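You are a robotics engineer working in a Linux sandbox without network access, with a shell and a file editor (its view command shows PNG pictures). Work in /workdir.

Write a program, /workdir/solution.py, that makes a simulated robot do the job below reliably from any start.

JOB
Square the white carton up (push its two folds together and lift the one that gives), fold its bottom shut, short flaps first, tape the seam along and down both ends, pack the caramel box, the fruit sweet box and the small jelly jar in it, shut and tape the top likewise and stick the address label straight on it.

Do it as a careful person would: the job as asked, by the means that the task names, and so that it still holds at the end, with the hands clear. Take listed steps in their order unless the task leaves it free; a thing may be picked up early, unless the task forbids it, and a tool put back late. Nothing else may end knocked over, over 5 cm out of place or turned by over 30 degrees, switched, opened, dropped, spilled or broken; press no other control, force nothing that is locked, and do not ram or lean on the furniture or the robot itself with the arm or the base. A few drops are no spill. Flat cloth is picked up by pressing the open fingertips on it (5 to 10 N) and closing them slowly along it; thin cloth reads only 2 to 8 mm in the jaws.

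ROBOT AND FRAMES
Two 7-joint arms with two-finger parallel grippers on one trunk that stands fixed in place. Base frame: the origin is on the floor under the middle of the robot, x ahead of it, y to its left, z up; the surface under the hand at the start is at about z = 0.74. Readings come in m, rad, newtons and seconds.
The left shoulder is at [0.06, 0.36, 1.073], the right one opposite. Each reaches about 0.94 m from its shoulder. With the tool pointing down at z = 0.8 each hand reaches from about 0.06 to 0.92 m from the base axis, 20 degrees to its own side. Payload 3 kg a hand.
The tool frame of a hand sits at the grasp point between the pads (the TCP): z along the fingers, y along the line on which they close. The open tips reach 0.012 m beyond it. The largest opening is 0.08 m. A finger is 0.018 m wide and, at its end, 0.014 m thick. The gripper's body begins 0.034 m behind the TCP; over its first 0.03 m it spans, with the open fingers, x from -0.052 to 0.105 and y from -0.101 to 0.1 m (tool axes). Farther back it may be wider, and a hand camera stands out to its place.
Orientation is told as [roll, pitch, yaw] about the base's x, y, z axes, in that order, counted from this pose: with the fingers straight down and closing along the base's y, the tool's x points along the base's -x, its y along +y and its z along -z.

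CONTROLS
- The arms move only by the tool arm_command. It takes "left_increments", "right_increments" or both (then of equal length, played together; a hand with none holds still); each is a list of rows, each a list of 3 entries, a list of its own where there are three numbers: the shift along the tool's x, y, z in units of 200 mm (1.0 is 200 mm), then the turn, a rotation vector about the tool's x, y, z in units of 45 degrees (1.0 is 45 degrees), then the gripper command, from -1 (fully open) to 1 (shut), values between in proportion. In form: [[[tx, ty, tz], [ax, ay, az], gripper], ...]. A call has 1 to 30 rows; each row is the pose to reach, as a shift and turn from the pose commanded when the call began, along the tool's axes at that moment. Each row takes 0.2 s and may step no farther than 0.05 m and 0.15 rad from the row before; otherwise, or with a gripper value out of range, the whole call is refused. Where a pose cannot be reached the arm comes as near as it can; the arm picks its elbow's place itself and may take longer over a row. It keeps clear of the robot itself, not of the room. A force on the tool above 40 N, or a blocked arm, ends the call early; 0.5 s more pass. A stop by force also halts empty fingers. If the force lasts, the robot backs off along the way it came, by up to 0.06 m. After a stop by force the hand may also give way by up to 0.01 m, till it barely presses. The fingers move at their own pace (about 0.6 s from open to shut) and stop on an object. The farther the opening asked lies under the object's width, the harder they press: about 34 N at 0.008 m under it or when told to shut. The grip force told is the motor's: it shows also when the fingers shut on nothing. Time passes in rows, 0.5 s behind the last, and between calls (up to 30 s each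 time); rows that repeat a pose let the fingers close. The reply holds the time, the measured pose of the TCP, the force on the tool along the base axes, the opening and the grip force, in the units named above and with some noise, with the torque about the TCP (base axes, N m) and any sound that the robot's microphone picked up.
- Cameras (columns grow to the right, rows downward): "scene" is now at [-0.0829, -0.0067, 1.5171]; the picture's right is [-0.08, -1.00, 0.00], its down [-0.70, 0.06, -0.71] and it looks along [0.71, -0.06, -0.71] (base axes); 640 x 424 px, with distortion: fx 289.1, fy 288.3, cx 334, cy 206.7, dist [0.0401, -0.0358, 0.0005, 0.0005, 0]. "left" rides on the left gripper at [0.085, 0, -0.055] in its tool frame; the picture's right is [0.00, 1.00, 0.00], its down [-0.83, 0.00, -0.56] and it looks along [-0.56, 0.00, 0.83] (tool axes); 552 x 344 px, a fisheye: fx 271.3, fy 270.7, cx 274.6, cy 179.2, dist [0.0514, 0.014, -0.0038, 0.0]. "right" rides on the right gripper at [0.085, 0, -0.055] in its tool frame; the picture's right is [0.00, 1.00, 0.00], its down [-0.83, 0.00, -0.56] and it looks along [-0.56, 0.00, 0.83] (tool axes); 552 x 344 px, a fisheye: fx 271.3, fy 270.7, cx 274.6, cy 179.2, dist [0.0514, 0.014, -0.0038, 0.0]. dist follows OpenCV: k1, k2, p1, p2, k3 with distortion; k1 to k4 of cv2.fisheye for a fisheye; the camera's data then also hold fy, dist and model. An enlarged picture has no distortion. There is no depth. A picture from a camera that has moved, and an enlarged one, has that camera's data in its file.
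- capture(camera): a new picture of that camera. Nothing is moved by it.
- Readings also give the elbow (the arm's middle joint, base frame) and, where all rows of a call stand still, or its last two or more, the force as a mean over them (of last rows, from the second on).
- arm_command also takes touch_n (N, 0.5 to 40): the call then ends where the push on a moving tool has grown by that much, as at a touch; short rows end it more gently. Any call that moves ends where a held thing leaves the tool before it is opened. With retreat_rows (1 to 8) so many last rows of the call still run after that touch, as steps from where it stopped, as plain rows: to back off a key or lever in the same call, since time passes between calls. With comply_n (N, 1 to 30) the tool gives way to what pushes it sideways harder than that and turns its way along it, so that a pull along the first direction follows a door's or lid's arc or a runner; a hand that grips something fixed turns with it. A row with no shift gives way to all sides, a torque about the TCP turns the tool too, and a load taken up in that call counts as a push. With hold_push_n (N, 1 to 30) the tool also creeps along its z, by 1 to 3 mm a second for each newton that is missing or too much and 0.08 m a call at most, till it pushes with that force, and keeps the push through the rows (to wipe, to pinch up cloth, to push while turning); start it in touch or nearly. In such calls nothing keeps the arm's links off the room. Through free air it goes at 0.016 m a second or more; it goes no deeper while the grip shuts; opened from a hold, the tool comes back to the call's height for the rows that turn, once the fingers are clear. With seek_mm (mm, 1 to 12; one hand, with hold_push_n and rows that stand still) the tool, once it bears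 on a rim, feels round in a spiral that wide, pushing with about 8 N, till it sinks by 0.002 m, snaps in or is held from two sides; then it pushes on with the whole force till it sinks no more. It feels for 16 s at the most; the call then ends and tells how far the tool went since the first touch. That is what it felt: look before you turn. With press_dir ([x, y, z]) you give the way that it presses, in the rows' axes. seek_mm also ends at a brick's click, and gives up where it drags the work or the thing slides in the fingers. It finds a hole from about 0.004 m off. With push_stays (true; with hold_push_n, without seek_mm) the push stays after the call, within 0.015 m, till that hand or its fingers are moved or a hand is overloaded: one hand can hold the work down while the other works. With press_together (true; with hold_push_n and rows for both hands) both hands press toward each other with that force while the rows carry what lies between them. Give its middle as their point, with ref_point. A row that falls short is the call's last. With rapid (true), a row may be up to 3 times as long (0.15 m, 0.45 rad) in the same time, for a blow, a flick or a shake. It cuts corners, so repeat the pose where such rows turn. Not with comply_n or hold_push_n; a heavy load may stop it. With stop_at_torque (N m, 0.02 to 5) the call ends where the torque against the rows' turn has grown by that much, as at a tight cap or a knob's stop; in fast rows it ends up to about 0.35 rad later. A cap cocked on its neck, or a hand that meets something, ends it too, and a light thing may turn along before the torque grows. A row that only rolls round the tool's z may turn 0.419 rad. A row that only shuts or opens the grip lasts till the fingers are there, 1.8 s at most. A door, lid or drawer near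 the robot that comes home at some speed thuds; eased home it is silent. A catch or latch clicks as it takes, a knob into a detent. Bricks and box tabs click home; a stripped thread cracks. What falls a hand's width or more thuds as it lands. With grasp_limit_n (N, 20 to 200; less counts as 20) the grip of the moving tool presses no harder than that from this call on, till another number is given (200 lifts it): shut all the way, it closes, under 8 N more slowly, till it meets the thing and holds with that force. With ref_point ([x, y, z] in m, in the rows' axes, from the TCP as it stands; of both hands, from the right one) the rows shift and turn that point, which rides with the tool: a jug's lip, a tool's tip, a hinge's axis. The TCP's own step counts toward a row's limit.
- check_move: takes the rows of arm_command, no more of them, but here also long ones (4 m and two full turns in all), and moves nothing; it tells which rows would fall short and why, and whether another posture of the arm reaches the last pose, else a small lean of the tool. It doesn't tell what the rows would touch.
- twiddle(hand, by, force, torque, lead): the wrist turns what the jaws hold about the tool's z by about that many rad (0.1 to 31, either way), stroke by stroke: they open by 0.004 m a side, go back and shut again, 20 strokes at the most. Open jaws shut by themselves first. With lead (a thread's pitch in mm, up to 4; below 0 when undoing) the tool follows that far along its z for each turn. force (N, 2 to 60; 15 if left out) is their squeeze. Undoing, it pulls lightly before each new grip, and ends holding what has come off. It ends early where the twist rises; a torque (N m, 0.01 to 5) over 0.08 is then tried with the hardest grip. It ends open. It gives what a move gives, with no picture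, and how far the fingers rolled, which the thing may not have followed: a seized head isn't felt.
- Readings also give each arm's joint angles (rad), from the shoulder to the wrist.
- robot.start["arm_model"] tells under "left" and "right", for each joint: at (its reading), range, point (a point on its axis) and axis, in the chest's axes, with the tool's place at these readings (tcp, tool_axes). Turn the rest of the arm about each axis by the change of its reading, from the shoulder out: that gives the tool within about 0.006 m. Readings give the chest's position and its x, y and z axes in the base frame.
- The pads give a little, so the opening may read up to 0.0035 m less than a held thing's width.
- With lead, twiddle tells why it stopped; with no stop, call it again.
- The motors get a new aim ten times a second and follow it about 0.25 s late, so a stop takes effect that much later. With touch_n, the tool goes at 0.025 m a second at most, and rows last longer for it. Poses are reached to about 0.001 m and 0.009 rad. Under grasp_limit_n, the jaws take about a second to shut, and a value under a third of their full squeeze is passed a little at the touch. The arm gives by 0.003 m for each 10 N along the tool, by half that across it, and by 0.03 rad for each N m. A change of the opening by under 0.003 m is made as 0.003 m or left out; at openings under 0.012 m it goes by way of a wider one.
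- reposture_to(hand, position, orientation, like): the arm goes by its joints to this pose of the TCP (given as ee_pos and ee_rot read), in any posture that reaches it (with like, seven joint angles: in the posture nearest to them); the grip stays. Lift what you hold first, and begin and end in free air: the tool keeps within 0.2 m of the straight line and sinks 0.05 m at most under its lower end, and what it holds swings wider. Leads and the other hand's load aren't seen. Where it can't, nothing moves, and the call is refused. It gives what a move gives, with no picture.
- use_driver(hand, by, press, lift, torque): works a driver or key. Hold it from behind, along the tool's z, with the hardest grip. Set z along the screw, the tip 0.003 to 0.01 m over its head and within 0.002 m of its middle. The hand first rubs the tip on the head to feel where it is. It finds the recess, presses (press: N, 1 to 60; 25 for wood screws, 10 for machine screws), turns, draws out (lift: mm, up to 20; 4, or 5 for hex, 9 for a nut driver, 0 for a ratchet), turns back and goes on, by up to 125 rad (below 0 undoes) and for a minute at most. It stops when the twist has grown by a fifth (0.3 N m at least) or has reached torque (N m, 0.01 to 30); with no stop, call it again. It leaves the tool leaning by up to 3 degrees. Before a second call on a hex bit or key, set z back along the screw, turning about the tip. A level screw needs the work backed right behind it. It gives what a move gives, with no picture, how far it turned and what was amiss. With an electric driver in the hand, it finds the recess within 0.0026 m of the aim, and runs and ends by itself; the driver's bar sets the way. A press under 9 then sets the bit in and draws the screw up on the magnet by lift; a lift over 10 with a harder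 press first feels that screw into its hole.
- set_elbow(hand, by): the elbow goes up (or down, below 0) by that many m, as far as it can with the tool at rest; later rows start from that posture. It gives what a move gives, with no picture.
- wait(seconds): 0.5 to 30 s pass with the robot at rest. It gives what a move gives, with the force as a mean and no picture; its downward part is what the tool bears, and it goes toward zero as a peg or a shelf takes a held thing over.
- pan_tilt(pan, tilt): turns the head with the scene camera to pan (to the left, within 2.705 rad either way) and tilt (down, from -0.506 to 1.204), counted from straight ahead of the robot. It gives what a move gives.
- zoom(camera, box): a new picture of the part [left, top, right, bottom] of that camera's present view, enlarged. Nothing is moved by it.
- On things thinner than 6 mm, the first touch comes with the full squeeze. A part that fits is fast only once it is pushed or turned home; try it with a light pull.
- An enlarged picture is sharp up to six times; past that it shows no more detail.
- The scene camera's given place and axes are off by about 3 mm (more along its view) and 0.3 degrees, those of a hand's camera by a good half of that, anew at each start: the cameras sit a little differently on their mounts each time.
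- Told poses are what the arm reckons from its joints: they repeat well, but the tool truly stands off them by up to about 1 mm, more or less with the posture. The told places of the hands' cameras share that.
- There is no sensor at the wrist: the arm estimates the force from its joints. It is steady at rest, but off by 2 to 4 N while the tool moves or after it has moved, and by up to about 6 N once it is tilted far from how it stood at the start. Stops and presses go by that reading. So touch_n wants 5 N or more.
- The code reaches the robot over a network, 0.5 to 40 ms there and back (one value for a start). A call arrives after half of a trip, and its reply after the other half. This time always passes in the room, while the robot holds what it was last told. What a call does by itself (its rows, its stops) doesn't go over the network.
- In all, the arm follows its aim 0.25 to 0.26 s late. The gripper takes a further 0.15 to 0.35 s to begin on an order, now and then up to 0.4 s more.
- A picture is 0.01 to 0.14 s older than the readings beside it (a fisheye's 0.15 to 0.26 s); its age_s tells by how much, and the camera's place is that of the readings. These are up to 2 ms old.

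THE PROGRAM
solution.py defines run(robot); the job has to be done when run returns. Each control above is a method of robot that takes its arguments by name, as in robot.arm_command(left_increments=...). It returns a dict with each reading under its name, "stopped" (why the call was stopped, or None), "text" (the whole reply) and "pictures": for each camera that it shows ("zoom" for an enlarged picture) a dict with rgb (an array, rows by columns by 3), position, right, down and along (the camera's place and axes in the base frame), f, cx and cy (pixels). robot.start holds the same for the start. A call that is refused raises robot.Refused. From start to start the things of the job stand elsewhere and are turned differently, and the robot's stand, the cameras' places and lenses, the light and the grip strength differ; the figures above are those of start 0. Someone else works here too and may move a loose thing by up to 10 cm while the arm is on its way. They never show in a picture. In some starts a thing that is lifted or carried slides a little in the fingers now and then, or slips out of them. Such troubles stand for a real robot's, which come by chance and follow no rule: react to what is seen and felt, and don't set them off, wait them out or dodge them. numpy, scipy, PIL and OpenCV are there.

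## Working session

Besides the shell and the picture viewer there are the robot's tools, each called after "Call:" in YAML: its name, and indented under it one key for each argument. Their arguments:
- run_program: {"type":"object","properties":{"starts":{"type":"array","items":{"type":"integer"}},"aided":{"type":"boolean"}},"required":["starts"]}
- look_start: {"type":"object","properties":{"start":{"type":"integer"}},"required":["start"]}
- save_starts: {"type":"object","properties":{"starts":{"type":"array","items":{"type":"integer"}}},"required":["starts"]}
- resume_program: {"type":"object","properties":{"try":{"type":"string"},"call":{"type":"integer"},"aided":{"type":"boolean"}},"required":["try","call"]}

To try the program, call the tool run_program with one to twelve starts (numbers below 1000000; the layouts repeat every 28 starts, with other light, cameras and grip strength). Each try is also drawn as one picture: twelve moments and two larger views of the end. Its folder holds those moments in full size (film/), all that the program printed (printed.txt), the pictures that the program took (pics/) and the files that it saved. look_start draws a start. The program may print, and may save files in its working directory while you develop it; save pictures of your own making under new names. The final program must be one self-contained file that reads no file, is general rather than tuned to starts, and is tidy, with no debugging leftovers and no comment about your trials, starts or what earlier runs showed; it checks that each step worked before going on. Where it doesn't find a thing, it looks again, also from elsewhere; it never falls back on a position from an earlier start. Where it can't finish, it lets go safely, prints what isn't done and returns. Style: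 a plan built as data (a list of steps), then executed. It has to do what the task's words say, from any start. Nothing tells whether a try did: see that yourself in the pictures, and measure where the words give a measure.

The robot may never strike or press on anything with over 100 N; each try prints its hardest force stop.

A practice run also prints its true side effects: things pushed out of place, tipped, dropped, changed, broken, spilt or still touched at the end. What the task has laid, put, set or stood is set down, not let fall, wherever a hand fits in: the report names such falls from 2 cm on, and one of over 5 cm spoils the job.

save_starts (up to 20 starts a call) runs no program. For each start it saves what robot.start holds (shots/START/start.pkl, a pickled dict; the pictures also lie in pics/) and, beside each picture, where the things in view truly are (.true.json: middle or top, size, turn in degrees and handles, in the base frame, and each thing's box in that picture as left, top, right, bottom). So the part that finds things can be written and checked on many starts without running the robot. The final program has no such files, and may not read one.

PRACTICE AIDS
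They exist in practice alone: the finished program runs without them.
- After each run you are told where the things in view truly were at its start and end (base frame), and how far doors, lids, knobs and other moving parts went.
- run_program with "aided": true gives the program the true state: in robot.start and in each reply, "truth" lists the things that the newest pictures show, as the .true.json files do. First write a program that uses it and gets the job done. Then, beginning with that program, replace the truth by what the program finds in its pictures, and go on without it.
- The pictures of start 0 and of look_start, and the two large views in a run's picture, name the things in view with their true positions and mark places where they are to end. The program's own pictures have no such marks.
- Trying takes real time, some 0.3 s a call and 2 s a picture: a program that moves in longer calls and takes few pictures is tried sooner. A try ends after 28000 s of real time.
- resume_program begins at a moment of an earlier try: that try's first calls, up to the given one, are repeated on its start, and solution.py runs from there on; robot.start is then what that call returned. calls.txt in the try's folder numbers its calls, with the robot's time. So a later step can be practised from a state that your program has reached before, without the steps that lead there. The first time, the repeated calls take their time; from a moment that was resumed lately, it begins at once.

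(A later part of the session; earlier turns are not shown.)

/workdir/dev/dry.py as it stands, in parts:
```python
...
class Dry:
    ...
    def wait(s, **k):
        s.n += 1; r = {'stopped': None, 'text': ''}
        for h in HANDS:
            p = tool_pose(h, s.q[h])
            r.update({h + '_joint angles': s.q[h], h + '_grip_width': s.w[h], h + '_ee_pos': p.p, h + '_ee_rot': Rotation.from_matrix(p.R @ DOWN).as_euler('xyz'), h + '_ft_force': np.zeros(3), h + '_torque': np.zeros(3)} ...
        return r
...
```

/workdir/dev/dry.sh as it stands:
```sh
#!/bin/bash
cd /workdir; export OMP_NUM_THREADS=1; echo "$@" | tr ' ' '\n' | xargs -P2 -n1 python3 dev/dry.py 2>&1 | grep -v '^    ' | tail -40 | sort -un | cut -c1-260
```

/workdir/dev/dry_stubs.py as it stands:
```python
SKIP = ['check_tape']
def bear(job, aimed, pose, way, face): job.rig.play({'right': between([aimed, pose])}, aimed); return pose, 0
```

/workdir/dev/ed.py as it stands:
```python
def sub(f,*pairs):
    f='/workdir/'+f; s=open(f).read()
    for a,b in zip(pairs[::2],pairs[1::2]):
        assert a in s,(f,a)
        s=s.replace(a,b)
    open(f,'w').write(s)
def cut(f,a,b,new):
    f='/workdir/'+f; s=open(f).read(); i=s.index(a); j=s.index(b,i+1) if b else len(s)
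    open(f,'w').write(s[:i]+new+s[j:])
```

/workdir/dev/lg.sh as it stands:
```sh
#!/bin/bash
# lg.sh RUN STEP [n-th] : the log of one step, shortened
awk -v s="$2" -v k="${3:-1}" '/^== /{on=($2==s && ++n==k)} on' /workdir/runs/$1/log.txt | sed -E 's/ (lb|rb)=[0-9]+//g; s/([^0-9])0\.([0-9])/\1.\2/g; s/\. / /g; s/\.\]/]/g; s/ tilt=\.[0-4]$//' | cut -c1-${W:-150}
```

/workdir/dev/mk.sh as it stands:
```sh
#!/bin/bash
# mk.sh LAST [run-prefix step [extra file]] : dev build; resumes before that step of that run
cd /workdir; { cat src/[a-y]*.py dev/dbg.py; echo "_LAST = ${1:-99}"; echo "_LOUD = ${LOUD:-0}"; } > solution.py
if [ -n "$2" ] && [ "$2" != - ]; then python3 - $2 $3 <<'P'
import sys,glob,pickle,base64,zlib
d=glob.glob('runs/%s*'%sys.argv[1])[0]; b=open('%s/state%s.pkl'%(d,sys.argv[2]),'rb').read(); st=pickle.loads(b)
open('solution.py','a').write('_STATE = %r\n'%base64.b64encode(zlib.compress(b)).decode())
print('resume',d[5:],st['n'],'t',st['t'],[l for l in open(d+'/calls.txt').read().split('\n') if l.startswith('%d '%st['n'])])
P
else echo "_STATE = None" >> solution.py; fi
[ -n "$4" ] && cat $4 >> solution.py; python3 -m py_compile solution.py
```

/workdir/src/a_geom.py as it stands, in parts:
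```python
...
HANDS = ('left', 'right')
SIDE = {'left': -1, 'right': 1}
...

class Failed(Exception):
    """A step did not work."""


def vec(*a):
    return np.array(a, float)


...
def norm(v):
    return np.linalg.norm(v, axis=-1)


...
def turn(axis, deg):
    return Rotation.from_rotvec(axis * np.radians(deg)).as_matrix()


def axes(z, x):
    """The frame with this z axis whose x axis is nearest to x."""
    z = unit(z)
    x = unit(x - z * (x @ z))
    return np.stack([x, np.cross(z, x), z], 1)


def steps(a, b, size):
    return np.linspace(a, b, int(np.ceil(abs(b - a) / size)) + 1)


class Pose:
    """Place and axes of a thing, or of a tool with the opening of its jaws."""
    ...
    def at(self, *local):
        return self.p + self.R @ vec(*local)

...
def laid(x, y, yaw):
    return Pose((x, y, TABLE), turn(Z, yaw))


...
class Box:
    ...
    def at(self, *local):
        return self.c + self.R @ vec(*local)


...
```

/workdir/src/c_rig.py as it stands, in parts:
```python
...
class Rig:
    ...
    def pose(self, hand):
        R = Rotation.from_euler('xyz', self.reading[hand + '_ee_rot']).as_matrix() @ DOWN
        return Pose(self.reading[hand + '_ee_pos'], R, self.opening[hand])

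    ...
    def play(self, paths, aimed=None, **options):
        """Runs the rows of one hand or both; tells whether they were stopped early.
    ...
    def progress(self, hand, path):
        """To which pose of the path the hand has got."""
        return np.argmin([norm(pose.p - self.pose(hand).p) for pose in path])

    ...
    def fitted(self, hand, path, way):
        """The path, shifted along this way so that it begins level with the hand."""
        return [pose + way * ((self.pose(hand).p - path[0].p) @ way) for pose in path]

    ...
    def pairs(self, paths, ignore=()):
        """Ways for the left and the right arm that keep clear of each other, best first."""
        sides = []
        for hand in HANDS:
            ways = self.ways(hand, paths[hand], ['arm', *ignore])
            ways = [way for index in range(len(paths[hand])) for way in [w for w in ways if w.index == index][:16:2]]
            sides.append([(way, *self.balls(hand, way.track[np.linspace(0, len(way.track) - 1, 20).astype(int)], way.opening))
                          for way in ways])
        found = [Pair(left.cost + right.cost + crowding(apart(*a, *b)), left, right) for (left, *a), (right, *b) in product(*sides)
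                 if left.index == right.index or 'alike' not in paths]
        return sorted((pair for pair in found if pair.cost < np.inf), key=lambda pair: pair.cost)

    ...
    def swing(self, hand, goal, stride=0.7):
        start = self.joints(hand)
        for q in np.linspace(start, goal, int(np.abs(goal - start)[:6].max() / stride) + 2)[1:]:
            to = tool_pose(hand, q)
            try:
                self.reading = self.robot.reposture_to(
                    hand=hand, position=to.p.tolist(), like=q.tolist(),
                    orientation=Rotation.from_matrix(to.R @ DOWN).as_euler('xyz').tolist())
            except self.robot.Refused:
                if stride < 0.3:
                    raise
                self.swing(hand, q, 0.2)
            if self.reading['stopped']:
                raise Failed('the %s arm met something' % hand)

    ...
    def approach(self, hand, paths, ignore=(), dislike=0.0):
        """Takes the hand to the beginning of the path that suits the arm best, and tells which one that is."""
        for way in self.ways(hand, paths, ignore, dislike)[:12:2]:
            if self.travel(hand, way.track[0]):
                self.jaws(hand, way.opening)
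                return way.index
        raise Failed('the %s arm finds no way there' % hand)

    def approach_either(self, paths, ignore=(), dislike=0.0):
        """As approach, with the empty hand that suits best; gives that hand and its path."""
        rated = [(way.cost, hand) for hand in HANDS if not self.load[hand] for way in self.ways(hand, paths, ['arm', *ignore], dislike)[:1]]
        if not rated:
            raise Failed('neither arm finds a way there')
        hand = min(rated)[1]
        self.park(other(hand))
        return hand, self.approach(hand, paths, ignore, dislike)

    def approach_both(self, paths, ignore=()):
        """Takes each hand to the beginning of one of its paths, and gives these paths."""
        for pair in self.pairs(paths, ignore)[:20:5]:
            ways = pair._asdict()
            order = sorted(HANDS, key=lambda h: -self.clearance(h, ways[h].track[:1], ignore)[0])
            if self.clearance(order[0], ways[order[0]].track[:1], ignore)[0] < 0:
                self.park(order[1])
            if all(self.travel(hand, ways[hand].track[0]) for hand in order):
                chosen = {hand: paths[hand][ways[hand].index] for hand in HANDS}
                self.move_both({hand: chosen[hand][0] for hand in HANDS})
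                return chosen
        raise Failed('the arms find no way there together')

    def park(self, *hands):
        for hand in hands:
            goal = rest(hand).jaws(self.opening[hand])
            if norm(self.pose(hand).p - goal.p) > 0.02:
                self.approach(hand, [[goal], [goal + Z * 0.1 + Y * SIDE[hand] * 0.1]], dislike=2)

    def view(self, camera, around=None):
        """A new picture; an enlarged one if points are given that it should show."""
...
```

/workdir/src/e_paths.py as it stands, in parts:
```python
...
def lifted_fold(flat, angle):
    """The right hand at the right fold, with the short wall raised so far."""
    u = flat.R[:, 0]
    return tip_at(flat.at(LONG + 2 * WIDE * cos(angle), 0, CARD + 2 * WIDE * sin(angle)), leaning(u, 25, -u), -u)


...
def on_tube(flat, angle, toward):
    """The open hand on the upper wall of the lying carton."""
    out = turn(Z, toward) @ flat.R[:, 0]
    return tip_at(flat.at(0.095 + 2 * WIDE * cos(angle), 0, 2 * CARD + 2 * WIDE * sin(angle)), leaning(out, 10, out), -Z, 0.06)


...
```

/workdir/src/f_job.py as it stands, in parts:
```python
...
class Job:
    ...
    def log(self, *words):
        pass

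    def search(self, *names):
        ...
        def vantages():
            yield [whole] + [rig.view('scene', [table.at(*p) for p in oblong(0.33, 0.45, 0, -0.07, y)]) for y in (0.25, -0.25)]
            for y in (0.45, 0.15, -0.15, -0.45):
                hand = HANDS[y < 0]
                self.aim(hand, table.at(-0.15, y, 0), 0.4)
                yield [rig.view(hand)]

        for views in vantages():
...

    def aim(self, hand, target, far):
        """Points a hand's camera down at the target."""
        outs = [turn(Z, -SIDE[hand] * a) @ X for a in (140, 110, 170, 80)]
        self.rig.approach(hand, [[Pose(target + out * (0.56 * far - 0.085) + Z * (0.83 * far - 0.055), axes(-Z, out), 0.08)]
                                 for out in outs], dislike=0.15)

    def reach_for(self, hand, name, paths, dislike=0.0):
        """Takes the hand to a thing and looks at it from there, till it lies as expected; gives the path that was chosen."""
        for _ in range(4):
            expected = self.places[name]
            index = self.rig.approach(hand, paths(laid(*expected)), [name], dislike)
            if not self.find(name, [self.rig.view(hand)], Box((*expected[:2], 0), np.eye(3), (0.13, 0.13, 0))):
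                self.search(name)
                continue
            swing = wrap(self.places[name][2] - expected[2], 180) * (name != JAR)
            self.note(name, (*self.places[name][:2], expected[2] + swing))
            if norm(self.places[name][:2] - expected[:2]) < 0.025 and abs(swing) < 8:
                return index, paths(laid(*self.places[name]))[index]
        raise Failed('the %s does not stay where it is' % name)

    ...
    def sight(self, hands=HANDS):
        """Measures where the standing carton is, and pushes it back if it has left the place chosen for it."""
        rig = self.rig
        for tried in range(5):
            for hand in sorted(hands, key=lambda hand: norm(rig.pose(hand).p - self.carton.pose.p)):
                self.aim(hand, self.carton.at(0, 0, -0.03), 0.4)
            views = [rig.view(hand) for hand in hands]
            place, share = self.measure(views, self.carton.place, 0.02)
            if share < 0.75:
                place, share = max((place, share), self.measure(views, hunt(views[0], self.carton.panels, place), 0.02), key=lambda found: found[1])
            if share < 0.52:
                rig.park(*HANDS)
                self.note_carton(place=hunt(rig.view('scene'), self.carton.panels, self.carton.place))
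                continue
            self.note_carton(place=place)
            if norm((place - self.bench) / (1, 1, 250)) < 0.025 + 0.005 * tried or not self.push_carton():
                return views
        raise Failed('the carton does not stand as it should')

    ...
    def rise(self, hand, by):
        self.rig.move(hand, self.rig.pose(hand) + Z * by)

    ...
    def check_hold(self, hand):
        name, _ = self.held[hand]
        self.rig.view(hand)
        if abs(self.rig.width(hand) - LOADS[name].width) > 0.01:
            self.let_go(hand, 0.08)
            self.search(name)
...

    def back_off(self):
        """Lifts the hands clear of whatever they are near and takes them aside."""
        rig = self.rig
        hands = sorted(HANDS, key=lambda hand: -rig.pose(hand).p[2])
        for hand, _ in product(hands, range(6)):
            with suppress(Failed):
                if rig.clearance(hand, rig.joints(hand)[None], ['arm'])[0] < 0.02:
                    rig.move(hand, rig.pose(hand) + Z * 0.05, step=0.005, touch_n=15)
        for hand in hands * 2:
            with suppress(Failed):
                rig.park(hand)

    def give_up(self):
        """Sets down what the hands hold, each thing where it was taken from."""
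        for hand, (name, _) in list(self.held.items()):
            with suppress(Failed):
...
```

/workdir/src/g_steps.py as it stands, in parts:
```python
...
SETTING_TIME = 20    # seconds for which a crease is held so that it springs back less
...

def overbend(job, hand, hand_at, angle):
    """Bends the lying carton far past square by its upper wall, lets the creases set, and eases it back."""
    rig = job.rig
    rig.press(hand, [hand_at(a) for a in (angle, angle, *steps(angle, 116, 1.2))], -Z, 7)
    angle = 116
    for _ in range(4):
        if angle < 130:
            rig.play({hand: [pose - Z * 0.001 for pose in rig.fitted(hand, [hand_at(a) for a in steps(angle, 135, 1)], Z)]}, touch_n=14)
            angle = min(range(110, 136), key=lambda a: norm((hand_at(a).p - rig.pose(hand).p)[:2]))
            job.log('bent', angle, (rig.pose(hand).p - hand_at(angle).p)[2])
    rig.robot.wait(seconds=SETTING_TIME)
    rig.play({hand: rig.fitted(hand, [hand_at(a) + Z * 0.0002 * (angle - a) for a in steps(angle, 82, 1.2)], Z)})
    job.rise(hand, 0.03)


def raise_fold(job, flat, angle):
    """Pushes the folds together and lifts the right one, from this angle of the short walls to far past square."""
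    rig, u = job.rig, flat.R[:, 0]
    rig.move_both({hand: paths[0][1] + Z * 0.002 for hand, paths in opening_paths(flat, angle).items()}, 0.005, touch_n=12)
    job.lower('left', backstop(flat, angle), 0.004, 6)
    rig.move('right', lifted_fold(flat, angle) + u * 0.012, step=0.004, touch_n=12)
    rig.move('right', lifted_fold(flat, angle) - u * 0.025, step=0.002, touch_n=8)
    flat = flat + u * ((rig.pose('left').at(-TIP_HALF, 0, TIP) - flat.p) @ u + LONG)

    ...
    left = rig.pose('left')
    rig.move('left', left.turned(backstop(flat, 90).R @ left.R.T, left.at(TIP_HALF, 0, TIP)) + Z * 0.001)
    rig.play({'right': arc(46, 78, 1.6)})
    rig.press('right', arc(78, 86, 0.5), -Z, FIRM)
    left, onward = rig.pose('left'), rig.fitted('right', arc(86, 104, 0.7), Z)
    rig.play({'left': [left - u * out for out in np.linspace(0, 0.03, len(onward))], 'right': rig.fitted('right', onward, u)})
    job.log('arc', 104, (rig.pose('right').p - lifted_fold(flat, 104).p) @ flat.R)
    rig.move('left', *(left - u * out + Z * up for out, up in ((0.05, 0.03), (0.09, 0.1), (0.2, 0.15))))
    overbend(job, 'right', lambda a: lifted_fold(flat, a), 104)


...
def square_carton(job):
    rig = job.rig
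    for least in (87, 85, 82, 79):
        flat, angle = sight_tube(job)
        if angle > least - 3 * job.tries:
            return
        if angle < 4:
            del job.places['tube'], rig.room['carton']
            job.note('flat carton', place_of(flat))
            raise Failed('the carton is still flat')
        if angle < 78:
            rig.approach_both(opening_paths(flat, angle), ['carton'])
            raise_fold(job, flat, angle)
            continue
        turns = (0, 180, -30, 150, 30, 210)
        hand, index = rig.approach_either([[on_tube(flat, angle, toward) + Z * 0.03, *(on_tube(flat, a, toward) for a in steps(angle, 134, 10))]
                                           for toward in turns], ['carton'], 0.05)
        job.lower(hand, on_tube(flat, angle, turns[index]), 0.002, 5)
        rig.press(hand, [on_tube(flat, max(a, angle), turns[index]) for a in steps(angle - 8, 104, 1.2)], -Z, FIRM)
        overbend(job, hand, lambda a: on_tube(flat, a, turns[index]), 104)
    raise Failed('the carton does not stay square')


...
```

```bash
cd /workdir && for r in 063_start2 063_start23 062_start7 062_start4; do echo "--- $r"; W=170 dev/lg.sh $r 5; W=170 dev/lg.sh $r 6; done; grep -n "" runs/063_start23/calls.txt | sed -n 78,104p | cut -c1-150
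```

```text
--- 063_start2
== 5 open the carton #127 t=231 real 267
  find flat carton [  .639   .264 -83.406] .00 .73 ERR -3,-3/.9
#139 arc 2 [-.008 .0015 .0005] F [-1 15 -1] [ 2 -18 -1] th=2.0 c=[.648 .199 .747] yaw=-83.5
#140 arc 4 [-.0094 -.0001 -.0007] F [-1 18 -1] [ 1 -20 -1] th=3.6 c=[.648 .201 .749] yaw=-83.5
#141 arc 7 [-.0092 .0006 -.0002] F [-1 18 -1] [ 2 -18 -0] th=6.8 c=[.648 .201 .754] yaw=-83.5
#142 arc 18 [-.0094 .0001 .0022] F [-1 17 -1] [ 2 -17 -0] th=18.7 c=[.647 .204 .771] yaw=-83.4
#143 arc 45 [-.0071 .0004 .0029] F [-0 12 -1] [ 2 -9 6] th=46.4 c=[.645 .222 .806] yaw=-83.2
#147 arc 104 [-.0044 -.003 -.0013] F [ 0 2 -2] [1 1 9] th=111.6 c=[.635 .295 .83 ] yaw=-83.6 tilt=2.8
#150 bent 135 -.0501 F [-1 1 -2] [-2 -5 8] th=71.2 c=[.627 .399 .824] yaw=-83.7
== 6 square the carton #154 t=326 real 381
#163 tube [.619 .432] [-84.6 47.5] .74 ERR -1,-2/-.3 th=47.4 c=[.626 .377 .806] yaw=-84.3
FAILED 6 #163 the arms find no way there together ['approach_both']
--- 063_start23
== 5 open the carton #72 t=135 real 187
  find flat carton [  .598   .242 -78.531] .00 .78 ERR 0,1/-.1
#84 arc 2 [-.0072 .0007 .0001] F [-4 15 1] [ 1 -18 3] th=2.0 c=[.61 .178 .747] yaw=-78.6
#85 arc 4 [-.0076 .0004 -.0004] F [-5 16 1] [ 2 -20 3] th=3.8 c=[.61 .179 .749] yaw=-78.6
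#86 arc 7 [-.0075 -.0004 .001 ] F [-4 15 0] [ 2 -19 2] th=7.3 c=[.611 .179 .754] yaw=-78.5
#87 arc 18 [-.0071 .0005 .0008] F [-5 15 1] [ 1 -17 4] th=18.3 c=[.61 .182 .77 ] yaw=-78.4
#88 arc 45 [-.0063 -.0003 .002 ] F [-4 11 0] [ 0 -12 9] th=46.1 c=[.606 .201 .805] yaw=-78.4
#92 arc 104 [-.004 -.0019 -.0032] F [-1 -0 -0] [-0 -0 10] th=111.4 c=[.589 .27 .825] yaw=-78.9 tilt=.9
#95 bent 135 -.0178 F [ 0 -2 1] [-1 -2 2] th=84.3 c=[.57 .379 .828] yaw=-78.4
== 6 square the carton #99 t=227 real 293
#107 tube [.564 .402] [-78.6 52.7] .79 ERR -2,2/-.2 th=53.4 c=[.576 .35 .812] yaw=-78.4
FAILED 6 #107 the arms find no way there together ['approach_both']
--- 062_start7
== 5 open the carton #93 t=163 real 192
  find flat carton [  .675   .21  -86.202] .00 .51 ERR 0,-1/-.2
#105 arc 2 [-.0105 .0022 -.0002] F [-1 18 -1] [ 1 -18 -1] th=2.0 c=[.679 .148 .747] yaw=-86.2
#106 arc 4 [-.0111 -.0003 -.001 ] F [-1 19 -1] [ 1 -20 -1] th=3.7 c=[.679 .149 .75 ] yaw=-86.2
#107 arc 7 [-.0111 .0004 .0017] F [-2 19 -1] [ 1 -18 2] th=7.6 c=[.679 .149 .755] yaw=-86.1
#108 arc 18 [-.0108 .0001 .0012] F [-1 18 -2] [ 1 -16 0] th=18.5 c=[.679 .152 .771] yaw=-86.1
#109 arc 45 [-.0078 .0002 .0019] F [-1 13 -1] [ 0 -9 5] th=46.2 c=[.678 .169 .805] yaw=-86.1
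#112 arc 84 [.0011 .0007 .0011] F [-0 12 -1] [-1 -8 10] th=85.9 c=[.675 .213 .832] yaw=-86.1 tilt=1.8
#115 bent 134 -.0041 F [ 0 0 -0] [-0 -1 0] th=133.2 c=[.669 .293 .805] yaw=-86.1
== 6 square the carton #119 t=251 real 282
#127 tube [.676 .236] [-88.1 91 ] .56 ERR 3,-1/-2.2 th=90.2 c=[.673 .237 .829] yaw=-86.0
--- 062_start4
== 5 open the carton #86 t=165 real 220
  find flat carton [  .709   .187 -82.894] .00 .76 ERR -0,0/-.0
#98 arc 2 [-.0108 .0014 0 ] F [-2 15 -1] [ -0 -18 1] th=2.0 c=[.717 .127 .747] yaw=-83.0
#99 arc 4 [-.0109 -.0003 -.0008] F [-2 15 -0] [ 2 -18 0] th=3.7 c=[.717 .127 .75 ] yaw=-82.7
#100 arc 7 [-.0113 .0003 .0006] F [-2 16 -0] [ 2 -19 2] th=7.3 c=[.717 .128 .755] yaw=-82.7
#101 arc 18 [-.0116 .0004 .0016] F [-2 16 -0] [ 1 -15 1] th=18.6 c=[.717 .132 .771] yaw=-82.8
#102 arc 45 [-.0074 -.0008 .0018] F [-3 10 -0] [ 0 -9 5] th=46.1 c=[.714 .148 .805] yaw=-82.7
#105 arc 84 [.0011 .0013 .0017] F [-0 9 -1] [-1 -6 11] th=86.7 c=[.709 .189 .831] yaw=-82.8 tilt=1.3
#108 bent 133 -.003 F [ 1 1 -0] [-1 -2 5] th=135.0 c=[.7 .261 .804] yaw=-82.4
== 6 square the carton #112 t=254 real 314
  reposture off by .26
#120 tube [.706 .205] [-82.4 94.3] .81 ERR -2,0/.2 th=94.1 c=[.706 .211 .828] yaw=-82.7
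78:78 143.9 s capture
79:79 143.9 s capture
80:80 148.3 s arm_command
81:81 150.8 s arm_command
82:82 151.7 s arm_command
83:83 155.6 s arm_command
84:84 157.9 s arm_command
85:85 160.2 s arm_command
86:86 162.6 s arm_command
87:87 164.8 s arm_command
88:88 169.0 s arm_command
89:89 170.1 s arm_command
90:90 174.8 s arm_command
91:91 178.7 s arm_command
92:92 184.6 s arm_command
93:93 187.9 s arm_command
94:94 191.0 s arm_command
95:95 195.5 s arm_command
96:96 216.0 s wait
97:97 222.6 s arm_command
98:98 226.3 s arm_command
99:99 227.2 s arm_command
100:100 228.9 s reposture_to
101:101 230.7 s reposture_to
102:102 232.2 s arm_command
103:103 233.9 s reposture_to
104:104 236.3 s reposture_to
```

```bash
cd /workdir && W=200 dev/lg.sh 063_start15 2;  W=200 dev/lg.sh 063_start15 2 2; W=200 dev/lg.sh 063_start15 2 3; grep -h -E "SLIP|MOVED|STOP|NOTE|REFUSED|SOUND" runs/063_start{2,4,10,19,23}/log.txt | cut -c1-200; sed -n 44,70p runs/063_start15/calls.txt | tr '\n' ';'
```

```text
== 2 set the goods aside #8 t=7 real 53
#8 spots jelly jar 12 [array([ .8967, .4198, -8.7442])] F [ 1 -1 -2] [ 1 1 -1]
  find jelly jar [.764 .22  .607] 1.00 1.00 ERR -1,-0/.0
#25 spots caramel box 12 [array([ .6821, .4528, -8.7442])] F [-1 -1 -2] [-0 1 0]
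  find caramel box [  .903   .174 127.226] .96 1.00 ERR 1,-1/.2
  REFUSED reposture_to it found no way there; nothing moved
#43 spots fruit sweet box 12 [array([ .8102, .3338, -8.7442])] F [-1 1 -4] [-1 1 -1]
  find fruit sweet box [ .752  .064 16.584] .93 .97 ERR 1,-1/-.4
  STOP #52 stopped (left hand): the held thing left the tool; the commanded pose is now the measured one
  reposture off by .77
FAILED 2 #52 the left arm met something ['shift_goods', 'put', 'approach']
  !SLIP #53 fruit sweet box [ 26   0 113] [  29 -265  308] -163.0 0
  !SLIP #54 fruit sweet box [  29 -265  308] [-167 -465  402] -163.0 0
  !SLIP #55 fruit sweet box [-167 -465  402] [-453 -457  394] -163.0 0
== 2 set the goods aside #55 t=106 real 145
#55 spots fruit sweet box 12 [array([ .8102, .3338, -8.7442])] F [-2 -1 -3] [ 1 1 -0]
  !SLIP #56 fruit sweet box [-453 -457  394] [-258 -494  390] -163.0 0
  !SLIP #57 fruit sweet box [-258 -494  390] [ -74 -417  290] -163.0 0
  !SLIP #58 fruit sweet box [ -74 -417  290] [  43 -277  114] -163.0 0
  find fruit sweet box [ .756  .068 16.668] .97 1.00 ERR 5,5/-.3
FAILED 2 #66 the fruit sweet box has slipped out of the hand ['shift_goods', 'put', 'check_hold']
== 2 set the goods aside #66 t=122 real 158
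#66 spots fruit sweet box 12 [array([ .8102, .3338, -8.7442])] F [-1 -2 -2] [-0 1 1]
  find fruit sweet box [ .752  .063 16.583] .91 .85 ERR 1,0/-.4
  !MOVED #66 white carton [0.657 0.235 0.742] [0.647, 0.302, 0.742] -85.0 0
  !MOVED #86 red tape gun [ 0.724 -0.135  0.769] [0.714, -0.062, 0.769] 5.0 0
  !SLIP #35 caramel box [-8.  4. 37.] [ 4.  3. 34.] 135.0 6
  !SLIP #36 caramel box [ 4.  3. 34.] [ 7.  4. 33.] 133.0 5
  NOTE #108 right hand out of reach, approached as far as the arm can: row 20 (row 20: the arm is stretched; short by 0.005 m and 0.0 rad) right joints allow a turn about the tool's  ([(51, 49, 262), 
  STOP #18 stopped in row 5 (left hand): the held thing left the tool; the commanded pose is now the measured one
  !MOVED #63 white carton [0.699 0.107 0.742] [0.695, 0.19, 0.742] -83.0 0
  !MOVED #87 red tape gun [ 0.774 -0.262  0.769] [0.768, -0.194, 0.769] 8.0 0
44 87.8 s reposture_to;45 88.9 s arm_command;46 88.9 s capture;47 90.2 s arm_command;48 92.5 s arm_command;49 94.7 s arm_command;50 96.8 s arm_command;51 99.3 s arm_command;52 100.1 s reposture_to;53 101.9 s reposture_to;54 103.7 s reposture_to;55 105.6 s reposture_to;56 108.7 s reposture_to;57 110.4 s reposture_to;58 112.9 s reposture_to;59 112.9 s capture;60 114.9 s arm_command;61 117.5 s reposture_to;62 119.2 s reposture_to;63 121.7 s reposture_to;64 121.7 s capture;65 121.7 s zoom;66 121.7 s zoom;67 124.9 s reposture_to;68 127.3 s reposture_to;69 129.2 s reposture_to;70 131.3 s arm_command;
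```

```bash
cd /workdir && cat dev/ed.py && python3 - <<'E'
exec(open('dev/ed.py').read())
cut('g_steps', 'def overbend(', 'def raise_fold(', '''def overbend(job, hand, hand_at):
    """Bends the lying carton on by its upper wall, lets the creases set, and eases it back."""
    rig, angles = job.rig, steps(104, 134, 1)
    shift = rig.pose(hand).p - hand_at(angles[0]).p
    path = [hand_at(a) + shift * (1, 1, k) for a, k in zip(angles, np.linspace(1, 0, len(angles)))]
    for _ in range(4):
        if angles[rig.progress(hand, path)] < 130:
            rig.play({hand: path[rig.progress(hand, path) + 1:]}, touch_n=12)
            job.log('bent', angles[rig.progress(hand, path)], (rig.pose(hand).p - path[rig.progress(hand, path)].p)[2])
    rig.robot.wait(seconds=SETTING_TIME)
    angle = angles[rig.progress(hand, path)]
    rig.play({hand: rig.fitted(hand, [hand_at(a) + shift + Z * 0.0002 * (angle - a) for a in steps(angle, 82, 1.2)], Z)})
    job.log('eased')
    job.rise(hand, 0.03)


''')
sub('g_steps', "lambda a: lifted_fold(flat, a), 104)", "lambda a: lifted_fold(flat, a))",
 "lambda a: on_tube(flat, a, turns[index]), 104)", "lambda a: on_tube(flat, a, turns[index]))",
 """    for hand in HANDS:
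        job.aim(hand, laid(*guess).at(0, 0, 0.12), 0.4)
    views = [rig.view(hand) for hand in HANDS]
""", """    views = job.look_at(laid(*guess).at(0, 0, 0.12), HANDS)
""")
sub('f_job', """            for hand in sorted(hands, key=lambda hand: norm(rig.pose(hand).p - self.carton.pose.p)):
                self.aim(hand, self.carton.at(0, 0, -0.03), 0.4)
            views = [rig.view(hand) for hand in hands]
""", """            views = self.look_at(self.carton.at(0, 0, -0.03), hands)
""", """                hand = HANDS[y < 0]
                self.aim(hand, table.at(-0.15, y, 0), 0.4)
                yield [rig.view(hand)]
""", """                yield self.look_at(table.at(-0.15, y, 0), [HANDS[y < 0]])
""")
cut('f_job', '    def aim(', '    def reach_for(', '''    def look_at(self, target, hands):
        """Views of the target from above, by those of the hands that get there, or else by the head."""
        rig, cameras = self.rig, []
        for hand in sorted(hands, key=lambda hand: norm(rig.pose(hand).p - target)):
            outs = [turn(Z, -SIDE[hand] * a) @ X for a in (140, 110, 170, 80)]
            with suppress(Unreachable):
                rig.approach(hand, [[Pose(target + out * 0.139 + Z * 0.277, axes(-Z, out), 0.08)] for out in outs], dislike=0.15)
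                cameras.append(hand)
        return [rig.view(camera) for camera in sorted(cameras) or ['scene']]

''')
sub('a_geom', '''class Failed(Exception):
    """A step did not work."""
''', '''class Failed(Exception):
    """A step did not work."""


class Unreachable(Failed):
    """No way was found for an arm."""
''')
sub('c_rig', "raise Failed('the %s arm finds no way there' % hand)", "raise Unreachable('the %s arm finds no way there' % hand)",
 "raise Failed('neither arm finds", "raise Unreachable('neither arm finds", "raise Failed('the arms find no way there together')", "raise Unreachable('the arms find no way there together')",
 "raise Failed('the %s arm met something' % hand)", "raise Failed('the %s arm was stopped on its way' % hand)")
sub('f_job', """        for hand in hands * 2:
            with suppress(Failed):
                rig.park(hand)
""", """        for hand in hands * 2:
            with suppress(Failed):
                rig.park(hand)
        for hand in list(self.held):
            with suppress(Failed):
                self.check_hold(hand)
""", '"""Lifts the hands clear of whatever they are near and takes them aside."""', '"""Lifts the hands clear of whatever they are near, takes them aside, and looks for what they have lost."""')
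E
grep -n "aim(" src/*.py dev/dry_stubs.py; dev/mk.sh 99
```

```text
def sub(f,*pairs):
    f='/workdir/'+f; s=open(f).read()
    for a,b in zip(pairs[::2],pairs[1::2]):
        assert a in s,(f,a)
        s=s.replace(a,b)
    open(f,'w').write(s)
def cut(f,a,b,new):
    f='/workdir/'+f; s=open(f).read(); i=s.index(a); j=s.index(b,i+1) if b else len(s)
    open(f,'w').write(s[:i]+new+s[j:])
src/f_job.py:73:                self.aim(hand, table.at(-0.15, y, 0), 0.4)
src/f_job.py:83:    def aim(self, hand, target, far):
src/f_job.py:114:                self.aim(hand, self.carton.at(0, 0, -0.03), 0.4)
src/g_steps.py:281:        job.aim(hand, laid(*guess).at(0, 0, 0.12), 0.4)Traceback (most recent call last):
  File "<stdin>", line 2, in <module>
  File "<string>", line 8, in cut
FileNotFoundError: [Errno 2] No such file or directory: '/workdir/g_steps'
```

```bash
cd /workdir && cat > dev/ed.py <<'E'
def _f(f): return '/workdir/' + (f if '/' in f else 'src/%s.py' % f)
def sub(f,*pairs):
    f=_f(f); s=open(f).read()
    for a,b in zip(pairs[::2],pairs[1::2]):
        assert a in s,(f,a)
        s=s.replace(a,b)
    open(f,'w').write(s)
def cut(f,a,b,new):
    f=_f(f); s=open(f).read(); i=s.index(a); j=s.index(b,i+1) if b else len(s)
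    open(f,'w').write(s[:i]+new+s[j:])
E
python3 - <<'E'
exec(open('dev/ed.py').read())
cut('g_steps', 'def overbend(', 'def raise_fold(', '''def overbend(job, hand, hand_at):
    """Bends the lying carton on by its upper wall, lets the creases set, and eases it back."""
    rig, angles = job.rig, steps(104, 134, 1)
    shift = rig.pose(hand).p - hand_at(angles[0]).p
    path = [hand_at(a) + shift * (1, 1, k) for a, k in zip(angles, np.linspace(1, 0, len(angles)))]
    for _ in range(4):
        if angles[rig.progress(hand, path)] < 130:
            rig.play({hand: path[rig.progress(hand, path) + 1:]}, touch_n=12)
            job.log('bent', angles[rig.progress(hand, path)], (rig.pose(hand).p - path[rig.progress(hand, path)].p)[2])
    rig.robot.wait(seconds=SETTING_TIME)
    angle = angles[rig.progress(hand, path)]
    rig.play({hand: rig.fitted(hand, [hand_at(a) + shift + Z * 0.0002 * (angle - a) for a in steps(angle, 82, 1.2)], Z)})
    job.log('eased')
    job.rise(hand, 0.03)


''')
sub('g_steps', "lambda a: lifted_fold(flat, a), 104)", "lambda a: lifted_fold(flat, a))",
 "lambda a: on_tube(flat, a, turns[index]), 104)", "lambda a: on_tube(flat, a, turns[index]))",
 """    for hand in HANDS:
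        job.aim(hand, laid(*guess).at(0, 0, 0.12), 0.4)
    views = [rig.view(hand) for hand in HANDS]
""", """    views = job.look_at(laid(*guess).at(0, 0, 0.12), HANDS)
""")
sub('f_job', """            for hand in sorted(hands, key=lambda hand: norm(rig.pose(hand).p - self.carton.pose.p)):
                self.aim(hand, self.carton.at(0, 0, -0.03), 0.4)
            views = [rig.view(hand) for hand in hands]
""", """            views = self.look_at(self.carton.at(0, 0, -0.03), hands)
""", """                hand = HANDS[y < 0]
                self.aim(hand, table.at(-0.15, y, 0), 0.4)
                yield [rig.view(hand)]
""", """                yield self.look_at(table.at(-0.15, y, 0), [HANDS[y < 0]])
""")
cut('f_job', '    def aim(', '    def reach_for(', '''    def look_at(self, target, hands):
        """Views of the target from above, by those of the hands that get there, or else by the head."""
        rig, cameras = self.rig, []
        for hand in sorted(hands, key=lambda hand: norm(rig.pose(hand).p - target)):
            outs = [turn(Z, -SIDE[hand] * a) @ X for a in (140, 110, 170, 80)]
            with suppress(Unreachable):
                rig.approach(hand, [[Pose(target + out * 0.139 + Z * 0.277, axes(-Z, out), 0.08)] for out in outs], dislike=0.15)
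                cameras.append(hand)
        return [rig.view(camera) for camera in sorted(cameras) or ['scene']]

''')
sub('a_geom', '''class Failed(Exception):
    """A step did not work."""
''', '''class Failed(Exception):
    """A step did not work."""


class Unreachable(Failed):
    """No way was found for an arm."""
''')
sub('c_rig', "raise Failed('the %s arm finds no way there' % hand)", "raise Unreachable('the %s arm finds no way there' % hand)",
 "raise Failed('neither arm finds", "raise Unreachable('neither arm finds", "raise Failed('the arms find no way there together')", "raise Unreachable('the arms find no way there together')",
 "raise Failed('the %s arm met something' % hand)", "raise Failed('the %s arm was stopped on its way' % hand)")
sub('f_job', """        for hand in hands * 2:
            with suppress(Failed):
                rig.park(hand)
""", """        for hand in hands * 2:
            with suppress(Failed):
                rig.park(hand)
        for hand in list(self.held):
            with suppress(Failed):
                self.check_hold(hand)
""", '"""Lifts the hands clear of whatever they are near and takes them aside."""', '"""Lifts the hands clear of whatever they are near, takes them aside, and looks for what they have lost."""')
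E
grep -n "aim(" src/*.py dev/dry_stubs.py; dev/mk.sh 99; cat dev/dry_stubs.py; LAST=8 dev/dry.sh 23
```

```text
SKIP = ['check_tape']
def bear(job, aimed, pose, way, face): job.rig.play({'right': between([aimed, pose])}, aimed); return pose, 0
23 10.6 2.6 [-0.04 0.09 0 ] [0.6 0.09 -53 ] [0 0.01] (choose wh 19s) J C F #115 26s
```

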